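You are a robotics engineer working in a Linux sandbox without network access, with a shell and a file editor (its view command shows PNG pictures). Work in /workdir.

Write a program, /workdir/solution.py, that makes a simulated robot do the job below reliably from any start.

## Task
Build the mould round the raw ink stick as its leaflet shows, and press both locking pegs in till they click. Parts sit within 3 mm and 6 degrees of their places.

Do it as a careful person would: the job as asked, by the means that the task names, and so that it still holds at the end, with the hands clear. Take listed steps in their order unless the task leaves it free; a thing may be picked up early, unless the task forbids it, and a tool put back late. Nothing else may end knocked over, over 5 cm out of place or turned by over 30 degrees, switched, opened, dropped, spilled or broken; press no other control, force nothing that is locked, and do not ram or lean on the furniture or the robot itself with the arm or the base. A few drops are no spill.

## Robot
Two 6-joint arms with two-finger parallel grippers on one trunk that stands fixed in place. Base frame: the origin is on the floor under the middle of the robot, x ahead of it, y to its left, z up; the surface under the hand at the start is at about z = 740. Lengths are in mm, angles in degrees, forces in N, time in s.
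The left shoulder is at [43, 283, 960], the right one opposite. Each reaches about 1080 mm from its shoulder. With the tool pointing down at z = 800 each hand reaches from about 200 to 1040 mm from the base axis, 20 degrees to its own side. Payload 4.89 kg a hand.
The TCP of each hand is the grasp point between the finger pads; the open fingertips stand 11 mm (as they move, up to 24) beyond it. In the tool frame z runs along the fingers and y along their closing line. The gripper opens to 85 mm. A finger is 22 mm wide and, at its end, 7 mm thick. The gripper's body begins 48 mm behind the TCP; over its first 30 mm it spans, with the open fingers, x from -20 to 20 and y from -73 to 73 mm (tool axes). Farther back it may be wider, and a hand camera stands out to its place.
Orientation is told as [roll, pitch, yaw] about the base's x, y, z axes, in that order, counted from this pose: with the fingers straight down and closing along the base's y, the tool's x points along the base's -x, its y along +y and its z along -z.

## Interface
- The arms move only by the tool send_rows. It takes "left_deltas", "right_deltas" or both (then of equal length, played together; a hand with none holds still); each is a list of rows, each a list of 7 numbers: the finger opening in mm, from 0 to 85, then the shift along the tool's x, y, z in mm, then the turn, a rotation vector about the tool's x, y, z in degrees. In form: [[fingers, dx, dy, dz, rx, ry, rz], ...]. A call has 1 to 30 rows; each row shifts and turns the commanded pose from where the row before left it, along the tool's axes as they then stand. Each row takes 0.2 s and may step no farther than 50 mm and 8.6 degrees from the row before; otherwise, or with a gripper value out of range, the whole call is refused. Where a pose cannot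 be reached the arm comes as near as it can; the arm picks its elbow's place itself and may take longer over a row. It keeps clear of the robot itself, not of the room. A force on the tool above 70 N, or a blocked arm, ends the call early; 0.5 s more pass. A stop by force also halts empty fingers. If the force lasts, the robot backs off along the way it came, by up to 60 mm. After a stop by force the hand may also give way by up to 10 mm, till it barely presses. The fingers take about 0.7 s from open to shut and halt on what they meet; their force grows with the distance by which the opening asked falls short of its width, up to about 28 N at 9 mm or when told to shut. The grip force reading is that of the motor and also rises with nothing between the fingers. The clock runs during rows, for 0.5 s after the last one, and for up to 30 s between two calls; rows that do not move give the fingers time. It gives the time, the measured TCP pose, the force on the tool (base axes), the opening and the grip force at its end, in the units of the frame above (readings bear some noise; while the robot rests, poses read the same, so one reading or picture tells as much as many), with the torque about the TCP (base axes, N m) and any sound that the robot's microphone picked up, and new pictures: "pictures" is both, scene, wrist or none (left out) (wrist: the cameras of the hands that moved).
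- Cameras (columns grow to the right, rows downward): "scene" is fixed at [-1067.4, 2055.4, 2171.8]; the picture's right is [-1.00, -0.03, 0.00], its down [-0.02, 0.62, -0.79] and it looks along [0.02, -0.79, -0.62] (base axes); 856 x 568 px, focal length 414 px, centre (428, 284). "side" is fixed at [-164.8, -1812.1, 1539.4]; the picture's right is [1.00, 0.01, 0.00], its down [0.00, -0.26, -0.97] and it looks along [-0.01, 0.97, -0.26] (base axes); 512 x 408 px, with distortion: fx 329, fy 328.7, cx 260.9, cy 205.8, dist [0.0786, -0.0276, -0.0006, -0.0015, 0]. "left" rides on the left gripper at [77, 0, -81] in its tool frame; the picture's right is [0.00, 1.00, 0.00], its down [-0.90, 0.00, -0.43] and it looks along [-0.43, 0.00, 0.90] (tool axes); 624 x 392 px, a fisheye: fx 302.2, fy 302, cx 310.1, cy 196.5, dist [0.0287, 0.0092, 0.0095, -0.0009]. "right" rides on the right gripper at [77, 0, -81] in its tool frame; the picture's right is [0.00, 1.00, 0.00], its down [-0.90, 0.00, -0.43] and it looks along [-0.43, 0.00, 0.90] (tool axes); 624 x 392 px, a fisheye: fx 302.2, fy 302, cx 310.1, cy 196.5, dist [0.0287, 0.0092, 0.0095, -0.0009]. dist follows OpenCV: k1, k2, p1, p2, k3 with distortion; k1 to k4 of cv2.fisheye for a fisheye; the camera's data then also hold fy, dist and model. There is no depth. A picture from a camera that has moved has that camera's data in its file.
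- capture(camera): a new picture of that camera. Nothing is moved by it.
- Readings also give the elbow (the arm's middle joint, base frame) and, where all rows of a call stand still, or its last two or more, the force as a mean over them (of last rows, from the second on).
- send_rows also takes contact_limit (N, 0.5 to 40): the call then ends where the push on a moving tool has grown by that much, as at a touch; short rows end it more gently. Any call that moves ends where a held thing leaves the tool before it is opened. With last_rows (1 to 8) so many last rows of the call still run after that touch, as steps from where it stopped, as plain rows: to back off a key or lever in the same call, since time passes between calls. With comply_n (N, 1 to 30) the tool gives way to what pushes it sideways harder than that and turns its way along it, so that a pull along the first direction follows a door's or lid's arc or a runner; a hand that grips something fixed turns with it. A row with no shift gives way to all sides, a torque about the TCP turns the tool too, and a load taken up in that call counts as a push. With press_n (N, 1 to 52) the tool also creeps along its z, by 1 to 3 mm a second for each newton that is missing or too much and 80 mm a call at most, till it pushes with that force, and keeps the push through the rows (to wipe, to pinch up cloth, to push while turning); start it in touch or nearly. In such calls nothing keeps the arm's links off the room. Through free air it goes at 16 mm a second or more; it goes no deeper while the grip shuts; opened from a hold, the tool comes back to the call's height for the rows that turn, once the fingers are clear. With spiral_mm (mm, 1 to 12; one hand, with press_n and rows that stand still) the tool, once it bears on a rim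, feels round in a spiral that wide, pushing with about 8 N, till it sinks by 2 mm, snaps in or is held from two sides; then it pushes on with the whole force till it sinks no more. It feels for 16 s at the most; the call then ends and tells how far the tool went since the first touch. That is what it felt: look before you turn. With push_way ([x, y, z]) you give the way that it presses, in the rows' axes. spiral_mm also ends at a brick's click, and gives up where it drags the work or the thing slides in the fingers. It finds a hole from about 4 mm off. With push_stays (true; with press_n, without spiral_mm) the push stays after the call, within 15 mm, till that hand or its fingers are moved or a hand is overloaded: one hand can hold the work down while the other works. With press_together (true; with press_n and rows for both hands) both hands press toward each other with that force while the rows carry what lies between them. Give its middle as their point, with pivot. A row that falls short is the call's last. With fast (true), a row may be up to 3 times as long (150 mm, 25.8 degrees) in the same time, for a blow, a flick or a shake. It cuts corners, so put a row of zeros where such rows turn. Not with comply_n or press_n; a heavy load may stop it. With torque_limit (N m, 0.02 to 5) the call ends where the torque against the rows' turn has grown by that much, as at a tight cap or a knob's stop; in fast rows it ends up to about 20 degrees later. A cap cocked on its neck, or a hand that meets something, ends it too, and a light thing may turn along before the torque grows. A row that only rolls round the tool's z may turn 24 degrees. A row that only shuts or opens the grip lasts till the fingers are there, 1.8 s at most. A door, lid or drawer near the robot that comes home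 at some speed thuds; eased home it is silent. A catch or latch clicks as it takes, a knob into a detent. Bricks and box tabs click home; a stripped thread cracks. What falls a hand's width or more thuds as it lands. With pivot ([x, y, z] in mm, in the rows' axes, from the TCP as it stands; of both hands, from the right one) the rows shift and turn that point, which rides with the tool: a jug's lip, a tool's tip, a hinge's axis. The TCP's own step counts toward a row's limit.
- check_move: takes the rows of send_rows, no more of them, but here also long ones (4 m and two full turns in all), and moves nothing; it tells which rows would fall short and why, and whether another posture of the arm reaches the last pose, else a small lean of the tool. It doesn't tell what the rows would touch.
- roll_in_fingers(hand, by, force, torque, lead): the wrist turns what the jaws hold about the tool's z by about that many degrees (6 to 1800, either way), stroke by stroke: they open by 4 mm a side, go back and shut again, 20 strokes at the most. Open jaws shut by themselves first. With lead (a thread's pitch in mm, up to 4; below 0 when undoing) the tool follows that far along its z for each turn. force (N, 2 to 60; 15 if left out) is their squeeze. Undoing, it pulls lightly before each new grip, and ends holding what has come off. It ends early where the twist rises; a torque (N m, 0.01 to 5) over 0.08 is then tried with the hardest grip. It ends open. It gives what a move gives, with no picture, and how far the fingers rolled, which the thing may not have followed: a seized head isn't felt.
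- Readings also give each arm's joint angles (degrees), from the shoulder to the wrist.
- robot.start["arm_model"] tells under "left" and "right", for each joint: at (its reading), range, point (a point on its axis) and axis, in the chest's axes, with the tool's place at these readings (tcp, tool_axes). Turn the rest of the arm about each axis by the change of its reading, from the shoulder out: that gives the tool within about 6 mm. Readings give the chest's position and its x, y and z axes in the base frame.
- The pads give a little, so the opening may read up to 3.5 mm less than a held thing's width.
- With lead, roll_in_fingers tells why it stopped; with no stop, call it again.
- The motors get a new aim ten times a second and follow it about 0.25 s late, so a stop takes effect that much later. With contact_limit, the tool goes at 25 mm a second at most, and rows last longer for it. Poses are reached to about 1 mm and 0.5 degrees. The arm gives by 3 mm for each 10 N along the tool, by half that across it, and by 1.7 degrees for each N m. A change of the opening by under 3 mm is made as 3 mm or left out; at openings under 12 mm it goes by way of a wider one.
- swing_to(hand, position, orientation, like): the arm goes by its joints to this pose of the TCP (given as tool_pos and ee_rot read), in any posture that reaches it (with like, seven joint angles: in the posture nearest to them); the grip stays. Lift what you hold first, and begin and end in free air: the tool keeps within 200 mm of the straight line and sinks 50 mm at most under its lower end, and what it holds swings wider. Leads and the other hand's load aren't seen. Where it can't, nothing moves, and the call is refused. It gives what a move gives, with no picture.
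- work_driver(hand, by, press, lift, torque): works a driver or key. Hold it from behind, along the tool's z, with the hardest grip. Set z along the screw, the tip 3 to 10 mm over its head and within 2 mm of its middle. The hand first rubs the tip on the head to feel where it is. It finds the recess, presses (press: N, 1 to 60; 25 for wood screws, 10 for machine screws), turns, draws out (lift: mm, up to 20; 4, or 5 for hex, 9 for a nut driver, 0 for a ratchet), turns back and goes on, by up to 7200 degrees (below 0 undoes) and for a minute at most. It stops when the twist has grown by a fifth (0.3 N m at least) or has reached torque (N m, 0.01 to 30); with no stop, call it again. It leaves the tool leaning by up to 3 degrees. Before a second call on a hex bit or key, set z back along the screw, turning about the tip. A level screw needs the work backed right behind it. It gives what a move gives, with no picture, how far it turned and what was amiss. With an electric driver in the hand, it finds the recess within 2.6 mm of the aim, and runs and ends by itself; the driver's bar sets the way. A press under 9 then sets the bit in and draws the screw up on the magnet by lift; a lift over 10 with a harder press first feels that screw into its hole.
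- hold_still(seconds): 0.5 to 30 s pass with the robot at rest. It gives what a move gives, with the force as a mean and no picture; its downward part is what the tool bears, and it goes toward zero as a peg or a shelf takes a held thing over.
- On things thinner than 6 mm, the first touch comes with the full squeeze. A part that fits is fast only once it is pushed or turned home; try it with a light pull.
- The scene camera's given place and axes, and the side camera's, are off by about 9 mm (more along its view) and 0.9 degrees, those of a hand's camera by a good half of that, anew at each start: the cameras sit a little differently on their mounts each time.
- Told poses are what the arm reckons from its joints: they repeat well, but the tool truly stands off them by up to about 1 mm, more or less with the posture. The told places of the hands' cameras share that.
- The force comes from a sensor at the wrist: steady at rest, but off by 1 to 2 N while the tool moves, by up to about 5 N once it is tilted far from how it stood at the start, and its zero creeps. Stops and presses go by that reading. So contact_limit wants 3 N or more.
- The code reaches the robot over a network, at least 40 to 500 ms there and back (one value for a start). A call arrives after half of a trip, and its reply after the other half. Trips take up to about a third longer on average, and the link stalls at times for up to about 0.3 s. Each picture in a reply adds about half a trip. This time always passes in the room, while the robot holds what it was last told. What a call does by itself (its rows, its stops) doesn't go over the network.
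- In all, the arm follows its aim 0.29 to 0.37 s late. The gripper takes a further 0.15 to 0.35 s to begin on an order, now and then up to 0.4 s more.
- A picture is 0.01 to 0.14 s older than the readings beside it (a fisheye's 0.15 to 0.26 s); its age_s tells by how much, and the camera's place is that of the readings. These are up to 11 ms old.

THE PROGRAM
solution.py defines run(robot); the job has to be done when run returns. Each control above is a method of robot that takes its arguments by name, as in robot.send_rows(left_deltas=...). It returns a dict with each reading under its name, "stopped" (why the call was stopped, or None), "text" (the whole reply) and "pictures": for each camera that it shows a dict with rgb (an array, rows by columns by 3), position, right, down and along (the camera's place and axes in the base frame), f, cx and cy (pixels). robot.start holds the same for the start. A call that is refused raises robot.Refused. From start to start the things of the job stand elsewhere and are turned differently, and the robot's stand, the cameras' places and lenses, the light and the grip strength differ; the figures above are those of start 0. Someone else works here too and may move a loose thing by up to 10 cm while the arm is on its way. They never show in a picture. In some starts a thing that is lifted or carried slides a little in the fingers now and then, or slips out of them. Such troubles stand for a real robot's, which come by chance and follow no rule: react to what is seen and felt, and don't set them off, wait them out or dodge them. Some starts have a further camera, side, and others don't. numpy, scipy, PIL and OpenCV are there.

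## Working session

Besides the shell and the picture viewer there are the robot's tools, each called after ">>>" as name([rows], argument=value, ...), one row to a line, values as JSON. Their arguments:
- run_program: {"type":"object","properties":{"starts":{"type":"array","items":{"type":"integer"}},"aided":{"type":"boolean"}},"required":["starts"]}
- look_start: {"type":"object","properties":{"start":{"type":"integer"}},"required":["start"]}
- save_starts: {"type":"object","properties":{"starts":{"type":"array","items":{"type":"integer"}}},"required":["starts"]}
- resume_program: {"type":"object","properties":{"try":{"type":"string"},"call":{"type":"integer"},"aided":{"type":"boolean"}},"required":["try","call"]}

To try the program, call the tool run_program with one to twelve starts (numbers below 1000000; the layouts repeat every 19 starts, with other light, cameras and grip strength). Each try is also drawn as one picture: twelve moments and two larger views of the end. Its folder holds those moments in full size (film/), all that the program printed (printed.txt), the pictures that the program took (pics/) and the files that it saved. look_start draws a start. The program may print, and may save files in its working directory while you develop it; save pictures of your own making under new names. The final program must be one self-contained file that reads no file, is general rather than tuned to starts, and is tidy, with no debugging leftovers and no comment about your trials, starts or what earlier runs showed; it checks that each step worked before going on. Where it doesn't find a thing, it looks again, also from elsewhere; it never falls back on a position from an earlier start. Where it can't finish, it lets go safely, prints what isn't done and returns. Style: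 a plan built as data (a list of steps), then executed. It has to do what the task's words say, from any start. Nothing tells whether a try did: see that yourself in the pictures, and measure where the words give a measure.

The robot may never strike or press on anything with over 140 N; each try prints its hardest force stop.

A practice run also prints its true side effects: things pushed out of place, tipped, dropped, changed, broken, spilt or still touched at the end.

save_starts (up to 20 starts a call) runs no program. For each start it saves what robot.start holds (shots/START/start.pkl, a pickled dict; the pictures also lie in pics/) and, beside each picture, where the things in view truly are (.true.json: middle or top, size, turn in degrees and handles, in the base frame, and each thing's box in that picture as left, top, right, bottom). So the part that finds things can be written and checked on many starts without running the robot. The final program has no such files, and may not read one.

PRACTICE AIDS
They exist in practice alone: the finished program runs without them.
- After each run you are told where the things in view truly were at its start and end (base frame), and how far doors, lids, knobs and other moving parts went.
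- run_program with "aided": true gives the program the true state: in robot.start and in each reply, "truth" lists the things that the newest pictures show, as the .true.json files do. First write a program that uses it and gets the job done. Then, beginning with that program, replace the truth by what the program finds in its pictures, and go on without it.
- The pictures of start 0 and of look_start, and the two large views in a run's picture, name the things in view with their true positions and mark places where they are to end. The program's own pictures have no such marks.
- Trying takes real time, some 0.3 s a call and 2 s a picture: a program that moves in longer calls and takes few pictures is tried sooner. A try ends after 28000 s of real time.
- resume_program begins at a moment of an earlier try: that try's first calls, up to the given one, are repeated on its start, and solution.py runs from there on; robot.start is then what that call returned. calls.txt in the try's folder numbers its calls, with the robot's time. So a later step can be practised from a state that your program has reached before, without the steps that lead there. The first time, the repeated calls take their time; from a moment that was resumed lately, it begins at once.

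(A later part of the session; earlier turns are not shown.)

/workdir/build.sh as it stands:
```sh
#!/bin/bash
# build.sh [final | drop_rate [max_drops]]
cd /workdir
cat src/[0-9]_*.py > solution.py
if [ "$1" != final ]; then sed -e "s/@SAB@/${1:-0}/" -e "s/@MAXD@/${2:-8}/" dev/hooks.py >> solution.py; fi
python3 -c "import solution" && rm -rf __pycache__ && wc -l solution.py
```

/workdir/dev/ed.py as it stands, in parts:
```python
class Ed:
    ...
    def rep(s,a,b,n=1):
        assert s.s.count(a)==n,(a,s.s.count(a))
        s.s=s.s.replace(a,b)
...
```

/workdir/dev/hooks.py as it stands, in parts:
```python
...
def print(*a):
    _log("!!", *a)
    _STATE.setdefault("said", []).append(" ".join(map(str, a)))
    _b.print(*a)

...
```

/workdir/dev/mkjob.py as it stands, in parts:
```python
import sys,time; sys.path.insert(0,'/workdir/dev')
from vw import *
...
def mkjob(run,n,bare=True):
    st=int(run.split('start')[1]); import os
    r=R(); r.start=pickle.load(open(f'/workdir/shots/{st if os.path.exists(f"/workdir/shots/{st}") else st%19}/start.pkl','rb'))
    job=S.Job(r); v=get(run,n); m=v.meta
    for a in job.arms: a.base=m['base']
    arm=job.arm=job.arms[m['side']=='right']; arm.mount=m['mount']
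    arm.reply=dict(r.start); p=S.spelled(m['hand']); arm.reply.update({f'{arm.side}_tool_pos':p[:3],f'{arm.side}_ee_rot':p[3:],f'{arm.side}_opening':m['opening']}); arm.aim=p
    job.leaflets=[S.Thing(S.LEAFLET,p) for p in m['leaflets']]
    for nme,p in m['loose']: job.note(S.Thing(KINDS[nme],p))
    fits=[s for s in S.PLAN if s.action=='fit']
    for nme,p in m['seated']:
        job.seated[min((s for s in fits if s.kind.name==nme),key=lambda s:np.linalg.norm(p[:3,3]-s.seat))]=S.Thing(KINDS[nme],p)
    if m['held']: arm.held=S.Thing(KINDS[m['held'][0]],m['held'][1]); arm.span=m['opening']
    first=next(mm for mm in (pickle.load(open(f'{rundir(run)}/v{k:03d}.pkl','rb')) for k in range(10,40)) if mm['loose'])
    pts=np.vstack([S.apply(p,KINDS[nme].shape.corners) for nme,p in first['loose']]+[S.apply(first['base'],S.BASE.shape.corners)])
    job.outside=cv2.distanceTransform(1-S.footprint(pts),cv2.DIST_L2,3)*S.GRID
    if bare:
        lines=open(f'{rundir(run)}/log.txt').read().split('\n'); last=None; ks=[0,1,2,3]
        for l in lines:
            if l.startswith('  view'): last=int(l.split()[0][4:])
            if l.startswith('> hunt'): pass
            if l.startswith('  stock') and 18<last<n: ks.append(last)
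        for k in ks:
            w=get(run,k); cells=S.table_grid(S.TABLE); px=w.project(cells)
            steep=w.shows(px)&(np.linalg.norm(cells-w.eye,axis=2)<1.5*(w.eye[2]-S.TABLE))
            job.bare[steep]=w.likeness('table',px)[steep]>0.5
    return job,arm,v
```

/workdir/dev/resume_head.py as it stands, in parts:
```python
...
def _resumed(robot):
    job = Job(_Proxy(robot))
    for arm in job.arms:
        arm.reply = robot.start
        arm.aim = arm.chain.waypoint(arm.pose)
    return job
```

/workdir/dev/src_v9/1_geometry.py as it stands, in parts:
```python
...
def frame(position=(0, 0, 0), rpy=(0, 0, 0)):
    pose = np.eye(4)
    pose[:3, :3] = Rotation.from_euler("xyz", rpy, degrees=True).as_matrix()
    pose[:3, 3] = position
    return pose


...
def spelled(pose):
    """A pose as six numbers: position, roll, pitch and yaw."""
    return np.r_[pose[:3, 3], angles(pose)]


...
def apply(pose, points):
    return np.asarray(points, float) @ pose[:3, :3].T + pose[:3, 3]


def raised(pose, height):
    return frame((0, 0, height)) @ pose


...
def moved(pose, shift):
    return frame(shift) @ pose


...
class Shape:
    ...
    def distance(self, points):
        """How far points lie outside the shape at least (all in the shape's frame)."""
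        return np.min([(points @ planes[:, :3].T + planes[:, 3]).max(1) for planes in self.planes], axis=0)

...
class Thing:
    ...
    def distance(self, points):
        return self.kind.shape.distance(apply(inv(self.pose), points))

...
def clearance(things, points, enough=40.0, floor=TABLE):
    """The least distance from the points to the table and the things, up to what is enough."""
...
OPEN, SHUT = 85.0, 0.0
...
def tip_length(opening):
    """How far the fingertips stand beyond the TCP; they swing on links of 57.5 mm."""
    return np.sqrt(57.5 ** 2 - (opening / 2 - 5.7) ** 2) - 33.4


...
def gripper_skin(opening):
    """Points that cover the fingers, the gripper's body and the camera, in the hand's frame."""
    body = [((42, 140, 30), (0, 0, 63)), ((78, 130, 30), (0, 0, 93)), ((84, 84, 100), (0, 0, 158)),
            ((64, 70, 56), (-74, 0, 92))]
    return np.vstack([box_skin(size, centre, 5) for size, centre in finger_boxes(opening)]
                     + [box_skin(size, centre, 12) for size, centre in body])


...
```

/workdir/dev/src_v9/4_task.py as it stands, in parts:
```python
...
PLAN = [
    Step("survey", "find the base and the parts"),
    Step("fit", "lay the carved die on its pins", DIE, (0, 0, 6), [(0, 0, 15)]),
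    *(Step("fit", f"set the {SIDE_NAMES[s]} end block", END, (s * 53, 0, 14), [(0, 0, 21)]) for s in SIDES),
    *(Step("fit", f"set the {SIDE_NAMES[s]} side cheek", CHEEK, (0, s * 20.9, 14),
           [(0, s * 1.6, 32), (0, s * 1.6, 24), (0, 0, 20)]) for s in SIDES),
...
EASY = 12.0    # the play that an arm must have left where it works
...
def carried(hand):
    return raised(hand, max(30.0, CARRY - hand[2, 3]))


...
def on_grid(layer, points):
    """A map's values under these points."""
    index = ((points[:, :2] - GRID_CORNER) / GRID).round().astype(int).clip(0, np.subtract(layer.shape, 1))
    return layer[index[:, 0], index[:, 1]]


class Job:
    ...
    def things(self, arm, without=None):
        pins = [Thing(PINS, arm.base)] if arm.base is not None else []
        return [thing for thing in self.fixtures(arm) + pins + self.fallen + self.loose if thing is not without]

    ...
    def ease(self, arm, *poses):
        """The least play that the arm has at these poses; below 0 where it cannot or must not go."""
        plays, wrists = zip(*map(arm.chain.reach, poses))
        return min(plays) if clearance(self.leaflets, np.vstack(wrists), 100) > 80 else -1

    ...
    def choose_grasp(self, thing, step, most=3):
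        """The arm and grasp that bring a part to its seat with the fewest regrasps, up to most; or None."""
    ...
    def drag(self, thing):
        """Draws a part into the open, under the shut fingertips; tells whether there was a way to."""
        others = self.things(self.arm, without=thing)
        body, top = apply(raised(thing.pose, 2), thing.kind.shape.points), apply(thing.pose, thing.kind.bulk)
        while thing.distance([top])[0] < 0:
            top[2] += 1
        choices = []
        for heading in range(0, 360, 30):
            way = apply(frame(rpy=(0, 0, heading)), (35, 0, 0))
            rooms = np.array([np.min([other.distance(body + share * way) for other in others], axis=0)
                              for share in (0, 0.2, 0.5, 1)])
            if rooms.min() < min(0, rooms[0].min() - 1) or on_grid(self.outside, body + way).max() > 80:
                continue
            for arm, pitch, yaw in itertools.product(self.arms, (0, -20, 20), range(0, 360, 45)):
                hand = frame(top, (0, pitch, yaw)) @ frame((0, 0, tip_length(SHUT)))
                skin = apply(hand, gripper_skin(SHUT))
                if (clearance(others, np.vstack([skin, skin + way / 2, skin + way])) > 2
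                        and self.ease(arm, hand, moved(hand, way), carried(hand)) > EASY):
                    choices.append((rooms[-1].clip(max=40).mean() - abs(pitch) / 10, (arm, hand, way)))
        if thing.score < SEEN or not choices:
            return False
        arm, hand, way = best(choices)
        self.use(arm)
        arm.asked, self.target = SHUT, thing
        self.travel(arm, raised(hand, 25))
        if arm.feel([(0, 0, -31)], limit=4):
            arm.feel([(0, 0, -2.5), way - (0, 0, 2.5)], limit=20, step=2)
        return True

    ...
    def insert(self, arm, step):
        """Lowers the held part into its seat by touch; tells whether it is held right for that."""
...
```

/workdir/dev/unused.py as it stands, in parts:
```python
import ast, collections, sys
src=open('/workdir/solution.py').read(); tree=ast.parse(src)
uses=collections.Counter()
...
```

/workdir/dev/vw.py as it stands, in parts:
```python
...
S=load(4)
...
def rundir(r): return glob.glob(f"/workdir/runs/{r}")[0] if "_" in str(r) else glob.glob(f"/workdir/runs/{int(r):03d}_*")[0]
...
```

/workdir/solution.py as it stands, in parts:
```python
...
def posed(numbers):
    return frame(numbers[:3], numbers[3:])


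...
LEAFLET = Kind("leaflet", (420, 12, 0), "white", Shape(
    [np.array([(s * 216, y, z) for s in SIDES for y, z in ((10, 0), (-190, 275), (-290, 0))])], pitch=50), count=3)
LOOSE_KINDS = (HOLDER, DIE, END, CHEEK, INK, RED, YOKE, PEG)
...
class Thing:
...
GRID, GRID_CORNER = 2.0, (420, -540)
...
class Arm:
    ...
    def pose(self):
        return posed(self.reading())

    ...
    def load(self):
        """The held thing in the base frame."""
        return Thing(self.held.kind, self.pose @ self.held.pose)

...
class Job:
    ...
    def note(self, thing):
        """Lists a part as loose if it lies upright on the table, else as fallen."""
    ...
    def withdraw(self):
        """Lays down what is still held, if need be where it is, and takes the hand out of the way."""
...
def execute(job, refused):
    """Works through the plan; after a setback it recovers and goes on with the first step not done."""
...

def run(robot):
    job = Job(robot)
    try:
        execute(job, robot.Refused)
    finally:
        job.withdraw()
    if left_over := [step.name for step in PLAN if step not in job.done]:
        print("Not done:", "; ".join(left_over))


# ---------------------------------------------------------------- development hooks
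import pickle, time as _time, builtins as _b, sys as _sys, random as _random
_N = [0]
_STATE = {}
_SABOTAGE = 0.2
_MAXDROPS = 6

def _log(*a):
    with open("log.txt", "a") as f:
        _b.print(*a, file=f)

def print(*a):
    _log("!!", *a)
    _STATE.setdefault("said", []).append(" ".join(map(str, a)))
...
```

```bash
cd /workdir && cat dev/lg.sh; grep -n "leaflets\|> drag\|> clear_round\|^!!\|> take\|SABOTAGE" runs/046_start416/log.txt | cut -c1-330 | head -70
```

```text
#!/bin/bash
# lg.sh run_start [extra exclusion]
grep -v "  stock\|  sight\|  base\|  approach\|  view\|  grip\|  calibrated\|  leaflets${2:+\\|$2}" /workdir/runs/$1/log.txt | sed -e 's/\.0\([],)]\)/\1/g' -e 's/-0\([],]\)/0\1/g' -e 's/, /,/g' -e "s/'contact_limit': //" -e 's/view//g'
25:  leaflets [leaflet:0.99@[902.0, 686.0, 740.0, 0.0, -0.0, 90.0], leaflet:0.83@[910.0, -78.0, 740.0, 0.0, -0.0, 91.0]]
29:> take [left, carved die:0.92@[931.8, 218.6, 745.9, 0.0, 0.0, 12.5], grasp(w24.0 m0 c0 [0.0, 0.0, 20.8, 0.0, -0.0, 0.0])]
42:  SABOTAGE at [819.5, -5.7, 885.8, -2.6, 8.2, 77.2] 0.84
43:!! lay the carved die on its pins: test drop of the carved die
57:!! lay the carved die on its pins: the fingers cannot get round the carved die
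68:!! lay the carved die on its pins: the fingers cannot get round the carved die
78:> clear_round [carved die:0.97@[886.8, -29.3, 746.0, 0.0, -0.0, 91.5]]
79:> take [right, side cheek:0.79@[870.3, -121.4, 753.7, -0.0, -0.0, 94.4], grasp(w16.0 m0 c16 [0.0, 0.0, 31.6, 0.0, -0.0, 180.0])]
92:  SABOTAGE at [834.4, -115.9, 884.9, 6.3, -4.4, -92.2] 0.2
93:!! lay the carved die on its pins: test drop of the side cheek
106:> clear_round [carved die:0.97@[886.8, -29.3, 746.0, 0.0, -0.0, 91.5]]
107:> take [right, side cheek:0.78@[862.3, -118.9, 754.0, 0.0, -0.0, 95.9], grasp(w16.0 m0 c21 [-48.0, 0.0, 29.1, 0.0, -0.0, 180.0])]
137:> take [right, carved die:0.94@[886.8, -28.8, 745.9, 0.0, -0.0, 91.4], grasp(w80.0 m1 c19 [0.0, 5.4, 13.1, 0.0, -25.0, -90.0])]
152:  SABOTAGE at [881.8, -29.1, 885.4, -9.5, -13.2, 1.4] 0
153:!! lay the carved die on its pins: test drop of the carved die
165:!! lay the carved die on its pins: the fingers cannot get round the carved die
177:!! lay the carved die on its pins: the fingers cannot get round the carved die
188:> clear_round [carved die:0.86@[870.2, -32.1, 746.0, 0.0, -0.0, 64.9]]
189:> drag [carved die:0.86@[870.2, -32.1, 746.0, 0.0, -0.0, 64.9]]
204:!! lay the carved die on its pins: the fingers cannot get round the carved die
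216:!! lay the carved die on its pins: the fingers cannot get round the carved die
227:> clear_round [carved die:0.94@[870.7, -59.3, 746.0, 0.0, -0.0, 66.3]]
228:> drag [carved die:0.94@[870.7, -59.3, 746.0, 0.0, -0.0, 66.3]]
245:> take [right, carved die:0.94@[871.8, -86.3, 746.0, 0.0, 0.0, 68.0], grasp(w24.0 m0 c9 [7.0, 0.0, 23.3, 0.0, -0.0, 180.0])]
277:> take [right, end block:1.00@[662.0, 82.3, 753.9, 0.0, -0.0, 43.1], grasp(w24.0 m0 c0 [0.0, 0.0, 28.8, 0.0, -0.0, 90.0])]
316:> take [right, end block:0.91@[592.6, 102.2, 754.0, 0.0, 0.0, -34.2], grasp(w24.0 m0 c0 [0.0, 0.0, 28.8, 0.0, -0.0, 90.0])]
346:> take [right, side cheek:1.00@[689.7, -89.4, 753.9, 0.0, 0.0, 60.0], grasp(w16.0 m0 c0 [0.0, 0.0, 26.1, 0.0, -0.0, 0.0])]
376:> take [right, side cheek:1.00@[819.9, -343.7, 754.0, 0.0, 0.0, 176.4], grasp(w16.0 m0 c0 [0.0, 0.0, 26.1, 0.0, -0.0, 180.0])]
389:  SABOTAGE at [774.9, -49.2, 884.8, 11.5, 1.8, -90.1] 1
390:!! set the second side cheek: test drop of the side cheek
409:> take [right, side cheek:0.96@[675.2, -61.2, 748.1, -89.7, 0.1, 60.1], grasp(w28.0 m2 c9 [-40.6, -20.1, 0.0, -90.0, -0.0, 135.0])]
428:> take [left, side cheek:1.00@[690.0, -90.0, 805.0, 0.0, 90.0, 0.0], grasp(w16.0 m1 c1 [-10.2, 0.0, -29.3, 180.0, 25.0, 0.0])]
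449:> take [left, side cheek:1.00@[690.0, -90.2, 753.9, -0.0, -0.0, 60.0], grasp(w16.0 m0 c0 [0.0, 0.0, 26.1, 0.0, -0.0, 180.0])]
479:> take [left, ink stick:1.00@[673.6, 166.1, 745.9, -0.0, -0.0, 91.7], grasp(w22.0 m0 c0 [0.0, 0.0, 23.4, 0.0, -0.0, 180.0])]
509:> take [left, pressing block:0.92@[798.6, 140.6, 748.8, -0.0, -0.0, 59.0], grasp(w24.0 m0 c0 [0.0, 0.0, 21.8, 0.0, -0.0, 180.0])]
539:> take [left, yoke:1.00@[644.5, -31.9, 745.6, -0.0, -0.0, 45.9], grasp(w26.0 m0 c0 [0.0, 0.0, 20.6, 0.0, -0.0, 180.0])]
569:> take [right, locking peg:0.88@[812.7, -203.9, 749.5, 0.0, 0.0, -152.2], grasp(w44.0 m1 c21 [0.0, 0.0, 19.7, 0.0, -0.0, 90.0])]
584:  SABOTAGE at [700.3, -97.7, 884.8, -1.3, -11.2, 50.2] 0.74
585:!! stick the first peg in: test drop of the locking peg
603:> take [right, locking peg:0.93@[682.0, -60.0, 749.4, -0.0, -0.0, 162.7], grasp(w19.0 m1 c16 [-12.0, 0.0, 22.0, 0.0, -0.0, 180.0])]
624:> take [right, locking peg:1.00@[656.0, -56.9, 749.5, -0.0, -0.0, 60.0], grasp(w19 m0 c0 [-24.5, 0.0, 17.0, 0.0, 45.0, 180.0])]
655:!! stick the second peg in: the fingers cannot get round the locking peg
674:!! stick the second peg in: the fingers cannot get round the locking peg
689:> clear_round [locking peg:0.84@[850.4, -24.8, 749.5, 0.0, 0.0, -100.9]]
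690:> drag [locking peg:0.84@[850.4, -24.8, 749.5, 0.0, 0.0, -100.9]]
694:!! stick the second peg in: the fingers cannot get round the locking peg
709:> clear_round [locking peg:0.81@[850.2, -24.9, 749.5, 0.0, 0.0, -100.4]]
710:> drag [locking peg:0.81@[850.2, -24.9, 749.5, 0.0, 0.0, -100.4]]
714:!! stick the second peg in: the fingers cannot get round the locking peg
729:> clear_round [locking peg:0.84@[850.3, -24.9, 749.5, 0.0, 0.0, -100.7]]
730:> drag [locking peg:0.84@[850.3, -24.9, 749.5, 0.0, 0.0, -100.7]]
734:!! stick the second peg in: the fingers cannot get round the locking peg
749:> clear_round [locking peg:0.84@[850.4, -24.7, 749.5, 0.0, 0.0, -100.6]]
750:> drag [locking peg:0.84@[850.4, -24.7, 749.5, 0.0, 0.0, -100.6]]
752:!! stick the second peg in: the fingers cannot get round the locking peg
767:> clear_round [locking peg:0.87@[850.5, -24.6, 749.5, 0.0, 0.0, -100.7]]
768:> drag [locking peg:0.87@[850.5, -24.6, 749.5, 0.0, 0.0, -100.7]]
772:!! stick the second peg in: the fingers cannot get round the locking peg
787:> clear_round [locking peg:0.79@[850.3, -24.9, 749.5, 0.0, 0.0, -100.5]]
788:> drag [locking peg:0.79@[850.3, -24.9, 749.5, 0.0, 0.0, -100.5]]
792:!! stick the second peg in: the fingers cannot get round the locking peg
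807:> clear_round [locking peg:0.82@[850.5, -24.9, 749.5, 0.0, 0.0, -100.8]]
808:> drag [locking peg:0.82@[850.5, -24.9, 749.5, 0.0, 0.0, -100.8]]
810:!! stick the second peg in: the fingers cannot get round the locking peg
825:> clear_round [locking peg:0.84@[850.5, -24.9, 749.5, 0.0, 0.0, -100.8]]
826:> drag [locking peg:0.84@[850.5, -24.9, 749.5, 0.0, 0.0, -100.8]]
828:!! stick the second peg in: the fingers cannot get round the locking peg
843:> clear_round [locking peg:0.83@[850.5, -25.2, 749.5, 0.0, 0.0, -101.2]]
844:> drag [locking peg:0.83@[850.5, -25.2, 749.5, 0.0, 0.0, -101.2]]
848:!! stick the second peg in: the fingers cannot get round the locking peg
```

```bash
cd /workdir && grep -n "SABOTAGE\|located\|^!!\|> take\|> set_down\|> note" runs/046_start402/log.txt | cut -c1-300 | head -50
```

```text
31:> take [left, carved die:0.91@[678.8, 338.1, 746.0, 0.0, 0.0, 39.6], grasp(w24.0 m0 c0 [0.0, 0.0, 20.8, 0.0, -0.0, 0.0])]
61:> take [left, end block:0.99@[475.0, 5.1, 753.9, -0.0, 0.0, 1.8], grasp(w24.0 m0 c0 [0.0, 0.0, 28.8, 0.0, -0.0, 90.0])]
74:  SABOTAGE at [695.6, -53.5, 885.8, -10.0, 0.7, 89.9] 1
75:!! set the first end block: test drop of the end block
85:  located end block:0.78@[793.5, 8.5, 756.9, 89.5, 51.8, 35.8] in [view28, view29, view30, view31, view32] (8s) TRUE [((794.0, 9.0, 757.0), 36.0, 90), ((530.0, 227.0, 754.0), 111.0, 0)]
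86:> note [end block:0.78@[793.5, 8.5, 756.9, 89.5, 51.8, 35.8]]
90:> take [right, end block:0.78@[793.5, 8.5, 756.9, 89.5, 51.8, 35.8], grasp(w24.0 m1 c9 [-23.8, 0.0, 18.8, 0.0, -45.0, 0.0])]
101:> set_down [right]
108:> note [end block:1.00@[510.0, 30.0, 754.0, 0.0, -0.0, 0.0]]
111:> take [right, end block:0.99@[511.2, 31.0, 754.0, -0.0, 0.0, 0.0], grasp(w24.0 m0 c0 [0.0, 0.0, 28.8, 0.0, -0.0, 90.0])]
153:> take [right, end block:1.00@[529.8, 227.7, 753.9, 0.0, 0.0, 20.8], grasp(w24.0 m0 c0 [0.0, 0.0, 28.8, 0.0, -0.0, 90.0])]
166:  SABOTAGE at [680.3, 72.3, 884.4, -7.9, 6.4, -70.0] 0.9
167:!! set the second end block: test drop of the end block
177:  located end block:0.92@[636.9, 117.1, 752.0, -43.0, 89.1, -168.5] in [view47, view48, view49, view50, view51] (6s) TRUE []
178:> note [end block:0.92@[636.9, 117.1, 752.0, -43.0, 89.1, -168.5]]
182:  located end block:0.66@[697.4, -52.5, 774.1, 0.0, -0.0, 90.1] in [view47, view48, view49, view50, view51] (6s) TRUE []
184:> take [right, end block:0.92@[636.9, 117.1, 752.0, -43.0, 89.1, -168.5], grasp(w28.0 m2 c1 [-26.5, 7.0, 0.0, -90.0, -0.0, 90.0])]
194:> set_down [right]
198:  SABOTAGE at [567.5, 69.5, 885.1, -3.9, 0.7, 35.3] 0.57
199:!! set the second end block: test drop of the end block
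209:  located end block:0.92@[544.7, 16.4, 752.1, 143.2, -89.2, -17.5] in [view54, view55, view56, view57, view58] (16s) TRUE []
210:> note [end block:0.92@[544.7, 16.4, 752.1, 143.2, -89.2, -17.5]]
215:> take [left, end block:0.92@[544.7, 16.4, 752.1, -36.8, -89.2, -17.5], grasp(w24.0 m1 c6 [20.8, 0.0, -18.8, 180.0, 45.0, 180.0])]
225:> set_down [left]
229:  SABOTAGE at [495.1, 27.1, 886.1, 1.4, -27.5, -5.5] 0.9
230:!! set the second end block: test drop of the end block
240:  located end block:0.35@[375.1, 25.2, 826.3, -104.0, -41.6, 105.2] in [view61, view62, view63, view64, view65] (15s) TRUE []
273:  located end block:0.20@[669.4, -56.3, 777.8, -90.5, 2.5, 88.4] in [view78, view79, view80, view81, view82] (10s) TRUE []
284:  located end block:0.01@[697.6, 55.6, 770.3, 6.0, 8.6, 85.2] in [view83, view84, view85, view86, view87] (0s) TRUE []
292:  located end block:0.15@[662.8, -96.0, 771.3, 89.3, 1.9, -52.4] in [view88, view89, view90, view91, view92] (5s) TRUE []
303:  located end block:0.21@[664.1, 84.9, 775.5, 133.6, -76.1, -40.6] in [view93, view94, view95, view96, view97] (5s) TRUE []
314:  located end block:0.11@[696.1, 51.2, 773.2, 2.6, -15.1, 87.8] in [view98, view99, view100, view101, view102] (1s) TRUE []
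322:  located end block:0.22@[425.7, -203.0, 813.8, 178.9, -1.6, -2.5] in [view103, view104, view105, view106, view107] (4s) TRUE []
330:  located end block:0.31@[661.6, -74.1, 774.2, -91.0, -10.9, 0.2] in [view108, view109, view110, view111, view112] (14s) TRUE []
338:  located end block:0.32@[420.0, 14.4, 820.5, 33.3, 6.7, -102.6] in [view113, view114, view115, view116, view117] (11s) TRUE []
346:  located end block:0.16@[424.2, 193.7, 803.2, 92.6, -3.6, -89.8] in [view118, view119, view120, view121, view122] (3s) TRUE []
347:!! set the second end block: no end block was found
356:  located end block:0.31@[433.5, 364.7, 798.3, 86.2, 8.7, 90.2] in [view123, view124, view125, view126, view127] (3s) TRUE []
389:  located end block:0.13@[671.1, -58.1, 774.1, -176.5, -4.0, 22.4] in [view140, view141, view142, view143, view144] (5s) TRUE []
400:  located end block:0.05@[833.3, -200.7, 806.2, -91.7, -45.5, -1.0] in [view145, view146, view147, view148, view149] (2s) TRUE []
408:  located end block:0.18@[664.1, -97.4, 772.0, -112.4, -88.9, 21.8] in [view150, view151, view152, view153, view154] (4s) TRUE []
419:  located end block:0.22@[664.3, 85.0, 775.5, -135.4, 75.0, 137.6] in [view155, view156, view157, view158, view159] (5s) TRUE []
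430:  located end block:0.10@[696.0, 50.4, 772.5, 1.4, -15.4, 88.4] in [view160, view161, view162, view163, view164] (1s) TRUE []
438:  located end block:0.28@[419.9, -192.0, 809.6, 89.2, 2.9, 90.7] in [view165, view166, view167, view168, view169] (3s) TRUE []
446:  located end block:0.31@[662.1, -66.0, 773.5, -91.0, 11.7, -179.7] in [view170, view171, view172, view173, view174] (7s) TRUE []
454:  located end block:0.29@[416.3, 17.2, 816.7, -147.7, 15.2, -114.8] in [view175, view176, view177, view178, view179] (6s) TRUE []
462:  located end block:0.32@[425.3, 326.1, 815.2, -13.2, 41.0, 82.7] in [view180, view181, view182, view183, view184] (4s) TRUE []
463:!! set the second end block: no end block was found
472:  located end block:0.15@[440.0, 361.7, 796.6, 80.8, 13.0, 95.7] in [view185, view186, view187, view188, view189] (3s) TRUE []
505:  located end block:0.16@[671.1, -56.2, 776.5, -87.4, 7.0, -81.8] in [view202, view203, view204, view205, view206] (5s) TRUE []
```

```bash
cd /workdir && sed -n 675,694p runs/046_start416/log.txt | cut -c1-250; cd dev; cat > t_drag416.py <<'EOF'
from mkjob import *
import itertools
n=int(sys.argv[1])
job,arm,v=mkjob('046_start416',n,bare=False)
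thing=[t for t in job.loose+job.fallen if t.kind is S.PEG][0]; print(S.spelled(thing.pose),S.spelled(arm.base),[S.spelled(l.pose) for l in job.leaflets])
others=job.things(arm,without=thing)
body,top=S.apply(S.raised(thing.pose,2),thing.kind.shape.points),S.apply(thing.pose,thing.kind.bulk)
while thing.distance([top])[0]<0: top[2]+=1
print('top',top)
for heading in range(0,360,30):
    way=S.apply(S.frame(rpy=(0,0,heading)),(35,0,0))
    rooms=np.array([np.min([o.distance(body+s*way) for o in others],axis=0) for s in (0,.2,.5,1)])
    res=[]
    for a,pitch,yaw,off in itertools.product(job.arms,(0,-20,20),range(0,360,45),(0,4,7)):
        hand=S.frame(top+(off,0,0),(0,pitch,yaw))@S.frame((0,0,S.tip_length(0))); skin=S.apply(hand,S.gripper_skin(0))
        res.append((round(S.clearance(others,np.vstack([skin,skin+way/2,skin+way])),1),round(job.ease(a,hand,S.moved(hand,way),S.carried(hand))),a.side,pitch,yaw,off))
    print(heading,rooms.min(1).round(1),S.on_grid(job.outside,body+way).max().round(),[sorted((r for r in res if r[1]>12 and r[5]==o),reverse=True)[0] for o in (0,4,7)])
EOF
python3 t_drag416.py $(grep -n "  view" ../runs/046_start416/log.txt | awk -F: '$1<690' | tail -1 | sed 's/.*view\([0-9]*\) .*/\1/')
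```

```text
> recover [stick the second peg in]
> hunt [locking peg:0.84@[850.2, -24.7, 749.5, 0.0, 0.0, -100.4]]
  view166 t=1514.7 right [870.8, -81.2, 884.0, -0.2, -14.9, 110.0] open 85.1
  view167 t=1520.4 right [789.3, -60.0, 878.4, -0.1, -20.1, 29.9] open 85.1
  view168 t=1525.4 right [788.5, 10.8, 878.2, -0.1, -20.2, -30.0] open 85.1
  view169 t=1531.0 right [790.5, -8.0, 883.6, 0.1, -14.9, -109.9] open 85.1
  stock ['peg holder:0.99@[667.0, -248.0, 90.0]', 'locking peg:0.85@[850.0, -24.0, -102.0]', 'locking peg:0.64@[698.0, 524.0, -72.0]']
  located locking peg:0.84@[850.4, -24.8, 749.9, 88.9, -1.8, -100.9] in [view166, view167, view168, view169] (2s) TRUE [((797.0, -133.0, 811.0), 33.0, 0), ((850.0, -25.0, 750.0), -12.0, 90)]
> note [locking peg:0.84@[850.4, -24.8, 749.9, 88.9, -1.8, -100.9]]
> review [[view166, view167, view168, view169]]
  reviewed side cheek:0.85@[818.2, -50.4, 774.2, 0.5, 0.2, 89.9] from [818.0, -50.0, 773.6, 0.0, -0.0, 89.9]
  reviewed side cheek:0.73@[775.8, -49.5, 773.7, -0.5, -0.0, 89.9] from [776.2, -49.9, 773.6, 0.0, -0.0, 89.9]
  reviewed yoke:0.79@[797.2, -50.2, 808.4, -0.0, 0.0, 90.0] from [797.1, -50.0, 808.6, 0.0, -0.0, 89.9]
  reviewed locking peg:0.96@[796.7, -132.9, 810.9, 11.6, 89.2, 101.4] from [797.0, -133.0, 810.6, 32.5, 90.0, 122.4]
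> clear_round [locking peg:0.84@[850.4, -24.8, 749.5, 0.0, 0.0, -100.9]]
> drag [locking peg:0.84@[850.4, -24.8, 749.5, 0.0, 0.0, -100.9]]
> fit [stick the second peg in]
  view170 t=1553.3 left [690.9, 547.3, 886.0, -0.5, 45.1, 107.2] open 85.1
  stock ['peg holder:0.99@[667.0, -248.0, 90.0]', 'locking peg:0.84@[850.0, -25.0, -101.0]']
!! stick the second peg in: the fingers cannot get round the locking peg
[ 850.24580347  -24.74211495  749.5           0.            0.
 -100.39413711] [ 7.97126815e+02 -4.99390151e+01  7.59620473e+02  1.57401275e-02
 -2.46918585e-02  8.98710374e+01] [array([902., 686., 740.,   0.,  -0.,  90.]), array([910., -78., 740.,   0.,  -0.,  91.])]
top [852.41082545 -12.9390357  759.5       ]
0 [ 0.   7.  17.5  5.6] 0.0 [(np.float64(-1.7), 48, 'right', -20, 0, 0), (np.float64(0.8), 47, 'right', -20, 0, 4), (np.float64(3.7), 15, 'left', 20, 180, 7)]
30 [ 0.   6.1 15.2  9.1] 0.0 [(np.float64(-1.7), 48, 'left', -20, 0, 0), (np.float64(0.8), 47, 'right', -20, 0, 4), (np.float64(3.7), 14, 'right', 20, 180, 7)]
60 [ 0.   3.5  8.8 17.5] 0.0 [(np.float64(-0.1), 13, 'left', 0, 0, 0), (np.float64(0.8), 50, 'left', -20, 0, 4), (np.float64(3.7), 50, 'left', -20, 0, 7)]
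90 [ 0.  0. -0. -0.] 0.0 [(np.float64(-0.1), 21, 'right', 0, 0, 0), (np.float64(3.5), 19, 'right', 0, 0, 4), (np.float64(6.4), 16, 'right', 0, 0, 7)]
120 [  0.   -3.5  -8.7 -10. ] 0.0 [(np.float64(-2.3), 22, 'right', 0, 0, 0), (np.float64(-0.1), 20, 'right', 0, 0, 4), (np.float64(-0.1), 18, 'right', 0, 0, 7)]
150 [  0.  -6. -10. -10.] 0.0 [(np.float64(-6.3), 22, 'right', 0, 0, 0), (np.float64(-6.7), 20, 'right', 0, 0, 4), (np.float64(-7.2), 18, 'right', 0, 315, 7)]
180 [  0.  -7. -10. -10.] 0.0 [(np.float64(-7.3), 39, 'left', 20, 90, 0), (np.float64(-6.9), 20, 'right', 0, 0, 4), (np.float64(-6.8), 36, 'left', 20, 90, 7)]
210 [  0.  -6. -10. -10.] 0.0 [(np.float64(-6.2), 22, 'right', 0, 0, 0), (np.float64(-6.6), 20, 'right', 0, 0, 4), (np.float64(-7.6), 18, 'right', 0, 315, 7)]
240 [  0.   -3.4  -8.7 -10. ] 0.0 [(np.float64(-2.2), 22, 'right', 0, 0, 0), (np.float64(-0.1), 20, 'right', 0, 0, 4), (np.float64(-0.1), 18, 'right', 0, 0, 7)]
270 [0.  0.1 0.1 0.1] 0.0 [(np.float64(-0.1), 22, 'right', 0, 0, 0), (np.float64(3.5), 20, 'right', 0, 0, 4), (np.float64(6.5), 18, 'right', 0, 0, 7)]
300 [ 0.   3.6  8.8 17.6] 0.0 [(np.float64(-0.1), 22, 'right', 0, 0, 0), (np.float64(3.5), 20, 'right', 0, 0, 4), (np.float64(6.5), 18, 'right', 0, 0, 7)]
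330 [ 0.   6.1 15.2  9.6] 0.0 [(np.float64(-0.1), 19, 'right', 0, 0, 0), (np.float64(3.5), 16, 'right', 0, 0, 4), (np.float64(6.5), 13, 'right', 0, 0, 7)]
```

```bash
cd /workdir && python3 - <<'EOF'
import sys; sys.path.insert(0,'dev')
from ed import Ed
with Ed('src/4_task.py') as rep:
    rep('''            for arm, pitch, yaw in itertools.product(self.arms, (0, -20, 20), range(0, 360, 45)):
                hand = frame(top, (0, pitch, yaw)) @ frame((0, 0, tip_length(SHUT)))
                skin = apply(hand, gripper_skin(SHUT))
                if (clearance(others, np.vstack([skin, skin + way / 2, skin + way])) > 2
                        and self.ease(arm, hand, moved(hand, way), carried(hand)) > EASY):
                    choices.append((rooms[-1].clip(max=40).mean() - abs(pitch) / 10, (arm, hand, way)))
''','''            for pitch, yaw, aside in itertools.product((0, -20, 20), range(0, 360, 45), (0, -5, 5)):
                hand = frame(top, (0, pitch, yaw)) @ frame((aside, 0, tip_length(SHUT)))
                skin = apply(hand, gripper_skin(SHUT))
                if not (pitch and aside) and clearance(others, np.vstack([skin, skin + way / 2, skin + way])) > 2:
                    merit = rooms[-1].clip(max=40).mean() - abs(pitch) / 10 - abs(aside)
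                    choices += [(merit, (arm, hand, way)) for arm in self.arms
                                if self.ease(arm, hand, moved(hand, way), carried(hand)) > EASY]
''')
EOF
cd dev && cat > t_drag2.py <<'EOF'
from mkjob import *
job,arm,v=mkjob('046_start416',169,bare=False)
np.set_printoptions(suppress=True,precision=1)
thing=[t for t in job.loose+job.fallen if t.kind is S.PEG][0]
for a in job.arms:
    a.follow=lambda w,step: print('go',w[-1]); a.feel=lambda s,**k: print('feel',s) or True
for it in range(3):
    t=time.time()
    got=[]; 
    for a in job.arms: a.feel=lambda s,**k: got.append(s) or True
    print(job.drag(thing),got,time.time()-t)
    thing.pose=S.moved(thing.pose,(got[-1][-1]+(0,0,2.5))*0.8)
    ch=job.choose_grasp(thing,S.PLAN[-3]); print(S.spelled(thing.pose),ch and (ch[0].side,ch[1].moves,ch[1].width))
    if ch: break
EOF
python3 t_drag2.py
```

```text
go [857.4 -12.9 808.3   0.   -0.    0. ]
True [[(0, 0, -31)], [(0, 0, -2.5), array([ 17.5, -30.3,  -2.5])]] 3.854466676712036
[ 864.2  -49.   749.5    0.    -0.  -100.4] ('right', 1, np.float64(44.0))
```

```bash
cd /workdir && cat > dev/mkresume.py <<'EOF'
"""mkresume.py RUN VIEW : solution.py that goes on from a logged view; prints the call to resume at"""
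import sys,os,base64,subprocess; sys.path.insert(0,'/workdir/dev')
from mkjob import *
run,n=sys.argv[1],int(sys.argv[2])
job,arm,v=mkjob(run,n)
metas=[pickle.load(open(f'{rundir(run)}/v{k:03d}.pkl','rb')) for k in range(n+1)]
arms={}
for m in metas:
    if m['base'] is not None: arms[m['side']]=(m['mount'].tolist(),m['base'].tolist())
for line in open(f'{rundir(run)}/log.txt'):
    if line.startswith('  calibrated') and line.split()[1] not in arms:
        a,b=eval('['+line.split(None,2)[2].replace('] [','],[')+']'); arms[line.split()[1]]=(S.posed(np.array(a)).tolist(),S.posed(np.array(b)).tolist())
state=dict(arms=arms,side=arm.side,leaflets=[t.pose.tolist() for t in job.leaflets],loose=[(t.kind.name,t.pose.tolist()) for t in job.loose+job.fallen],
  seated=[(S.PLAN.index(s),t.pose.tolist()) for s,t in job.seated.items()],
  maps=base64.b64encode(cv2.imencode('.png',np.dstack([job.bare,(job.outside>0).astype(np.uint8),job.bare]))[1]).decode())
subprocess.run(['/workdir/build.sh','0'])
open('/workdir/solution.py','a').write(open('/workdir/dev/resume_head.py').read()+'''
_S = %r
def run(robot):
    import base64
    job = _resumed(robot)
    for arm in job.arms:
        arm.mount, arm.base = map(np.array, _S["arms"][arm.side])
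    job.arm = job.arms[_S["side"] == "right"]
    job.leaflets = [Thing(LEAFLET, np.array(p)) for p in _S["leaflets"]]
    for name, p in _S["loose"]:
        job.note(Thing(next(k for k in LOOSE_KINDS if k.name == name), np.array(p)))
    job.done.add(PLAN[0])
    for i, p in _S["seated"]:
        job.seated[PLAN[i]] = Thing(PLAN[i].kind, np.array(p))
        job.done |= {s for s in PLAN if s.seat == PLAN[i].seat}
    maps = cv2.imdecode(np.frombuffer(base64.b64decode(_S["maps"]), np.uint8), 1)
    job.bare, job.outside = maps[..., 0].copy(), cv2.distanceTransform(maps[..., 1].copy(), cv2.DIST_L2, 3) * GRID
    try:
        execute(job, robot.Refused)
    finally:
        job.withdraw()
    print("left over", [step.name for step in PLAN if step not in job.done])
''' % state)
t=[l for l in open(f'{rundir(run)}/log.txt') if l.startswith(f'  view{n} ')][0].split()[1][2:]
print('time',t,[l.strip() for l in open(f'{rundir(run)}/calls.txt') if f' {t} s' in l])
EOF
python3 dev/mkresume.py 046_start416 169
```

```text
1840 solution.py
time 1531.0 ['501 1531.0 s send_rows']
```

>>> resume_program(try="046_start416", call=501, aided=true)

```text
start 416: the program ran to its end; ended at 2027 s after 133 calls; force stops 0; side effects: none; picture: runs/047_start416/film.png
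truly, at the start (base frame, mm): carved die middle [932.0, 219.0, 746.0], turned -167.0 degrees; end block middle [662.0, 82.0, 754.0], turned 43.0 degrees; side cheek middle [870.0, -121.0, 754.0], turned 94.0 degrees; end block middle [593.0, 102.0, 754.0], turned 146.0 degrees; side cheek middle [820.0, -344.0, 754.0], turned 176.0 degrees; raw ink stick middle [674.0, 166.0, 746.0], turned 92.0 degrees; red pressing block middle [799.0, 141.0, 749.0], turned -121.0 degrees; mould yoke middle [645.0, -32.0, 746.0], turned -134.0 degrees; blue locking peg middle [856.0, -27.0, 749.0], turned -11.0 degrees; blue locking peg middle [812.0, -204.0, 749.0], turned -152.0 degrees; peg holder middle [667.0, -248.0, 756.0], turned -90.0 degrees; brass brush cap middle [720.0, 435.0, 761.0], turned -90.0 degrees; pocket brush middle [639.0, 485.0, 752.0], turned 0.0 degrees; brush rest middle [640.0, 500.0, 746.0], turned -90.0 degrees
truly, at the end (base frame, mm): carved die middle [797.0, -50.0, 766.0], turned 90.0 degrees; end block middle [797.0, -103.0, 774.0], turned 0.0 degrees; side cheek middle [818.0, -50.0, 774.0], turned -90.0 degrees; end block middle [797.0, 3.0, 774.0], turned -2.0 degrees; side cheek middle [776.0, -50.0, 774.0], turned 90.0 degrees; raw ink stick middle [797.0, -50.0, 778.0], turned 90.0 degrees; red pressing block middle [797.0, -50.0, 793.0], turned -90.0 degrees; mould yoke middle [797.0, -50.0, 809.0], turned 90.0 degrees; blue locking peg middle [797.0, 33.0, 811.0], turned -9.0 degrees; blue locking peg middle [797.0, -133.0, 811.0], turned 33.0 degrees; pocket brush middle [639.0, 485.0, 752.0], turned 0.0 degrees; brush rest middle [640.0, 500.0, 746.0], turned -90.0 degrees; blue-bound cane middle [625.0, -755.0, 755.0], turned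 -179.0 degrees; brass brush cap middle [720.0, 435.0, 761.0], turned -90.0 degrees; white mixing dish middle [720.0, 512.0, 749.0], turned -90.0 degrees; white-bound cane middle [671.0, -755.0, 755.0], turned -179.0 degrees
stick the second peg in: the fingers cannot get round the locking peg
stick the second peg in: the fingers cannot get round the locking peg
stick the second peg in: the fingers cannot get round the locking peg
stick the second peg in: the fingers cannot get round the locking peg
left over []
```

```bash
cd /workdir && ./build.sh final && python3 dev/unused.py; awk 'length>120' solution.py; grep -n "def travel" -A 34 solution.py; grep -n "^class Chain" -B 22 solution.py; cp src/*.py dev/src_v9/; cp solution.py dev/final_v9.py; md5sum solution.py; python3 -c "print([(s,s%19) for s in range(90001,90020)])"
```

```text
1690 solution.py
unused def run
1145:    def travel(self, arm, pose):
1146-        """Goes to a pose over what is in the way, a part as low as that allows.
1147-
1148-        Where the leaflets or the arm's reach call for it, the hand is drawn back or held upright on the way.
1149-        """
1150-        start, goal = arm.aim, arm.chain.waypoint(pose)
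1151-        if norm(goal[:2] - start[:2]) < 15 and norm(goal[3:] - start[3:]) < 15:
1152-            return arm.follow([goal], step=15)
1153-        skin, things, routes = gripper_skin(arm.span if arm.held else arm.asked)[::3], self.things(arm), []
1154-        if arm.held:
1155-            skin = np.vstack([skin, apply(arm.held.pose, arm.held.kind.shape.points)])
1156-        pace, floor = (25, TABLE + 18) if arm.held else (40, TABLE + 80)
1157-        low_things = [thing for thing in things if thing.kind is not LEAFLET]
1158-        for extra, (ahead, across), lean in itertools.product(range(0, 250, 40), DETOURS, (1, 0)):
1159-            corners = [(min(x, ahead), arm.sign * max(arm.sign * y, -across), z, lean * roll, lean * pitch, yaw)
1160-                       for x, y, z, roll, pitch, yaw in (start, goal)]
1161-            route = np.array(filled([start, *np.array(corners), goal], pace))
1162-            for point in route:
1163-                while clearance(low_things, apply(posed(point), skin), floor=floor + extra) < 18:
1164-                    point[2] += 6
1165-            route[:, 2] = maximum_filter1d(route[:, 2], 3)
1166-            room = clearance(self.leaflets, np.vstack([apply(posed(point), skin) for point in route]), 7)
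1167-            plays = np.array([self.ease(arm, posed(point)) for point in route])
1168-            if plays.min() > -8:
1169-                routes.append((room + (plays - 4).clip(max=0).sum(), route))
1170-                if routes[-1][0] > 6:
1171-                    break
1172-        if not routes:
1173-            raise Setback(f"the {arm.side} arm has no safe way")
1174-        route = best(routes)
1175-        up = between(start, np.r_[start[:2], max(start[2], route[0][2]), start[3:]], 15, 8)
1176-        arm.follow([*up, *route, route[-1], *between(route[-1], goal, 15, 8)], step=pace + 1)
1177-
1178-    # ------------------------------------------------------------ looking
1179-
822-
823-# ---------------------------------------------------------------- the arms
824-
825-TO_TOOL = np.array([-1.0, 1.0, -1.0])
826-OUT_OF_REACH = "out of reach"
827-# The open gripper and its camera. Near the forearm they make the robot swing aside by itself.
828-HAND_BULK = np.vstack([box_skin((44, 146, 60), (0, 0, 55), 15), (-90, 0, 85)])
829-READING_NOISE = np.diag([0.4] * 3 + [0.14] * 3) ** 2    # how far the hand rests from the commanded pose
830-
831-
832-def between(start, goal, step, turn):
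833-    """Evenly spaced waypoints after start, up to goal."""
834-    roll, pitch, yaw = np.abs(goal[3:] - start[3:])
835-    count = np.ceil(max(norm(goal[:3] - start[:3]) / step, np.hypot(pitch, roll + yaw) / turn, 1))
836-    return list(np.linspace(start, goal, int(count) + 1)[1:])
837-
838-
839-def filled(corners, step):
840-    """Waypoints a row apart on the way from the first corner through all the others."""
841-    return [point for start, goal in zip(corners, corners[1:]) for point in between(start, goal, step, 8)]
842-
843-
844:class Chain:
6bdbd2f431f72f9bc33dfbdca0a2ce6b  solution.py
[(90001, 17), (90002, 18), (90003, 0), (90004, 1), (90005, 2), (90006, 3), (90007, 4), (90008, 5), (90009, 6), (90010, 7), (90011, 8), (90012, 9), (90013, 10), (90014, 11), (90015, 12), (90016, 13), (90017, 14), (90018, 15), (90019, 16)]
```

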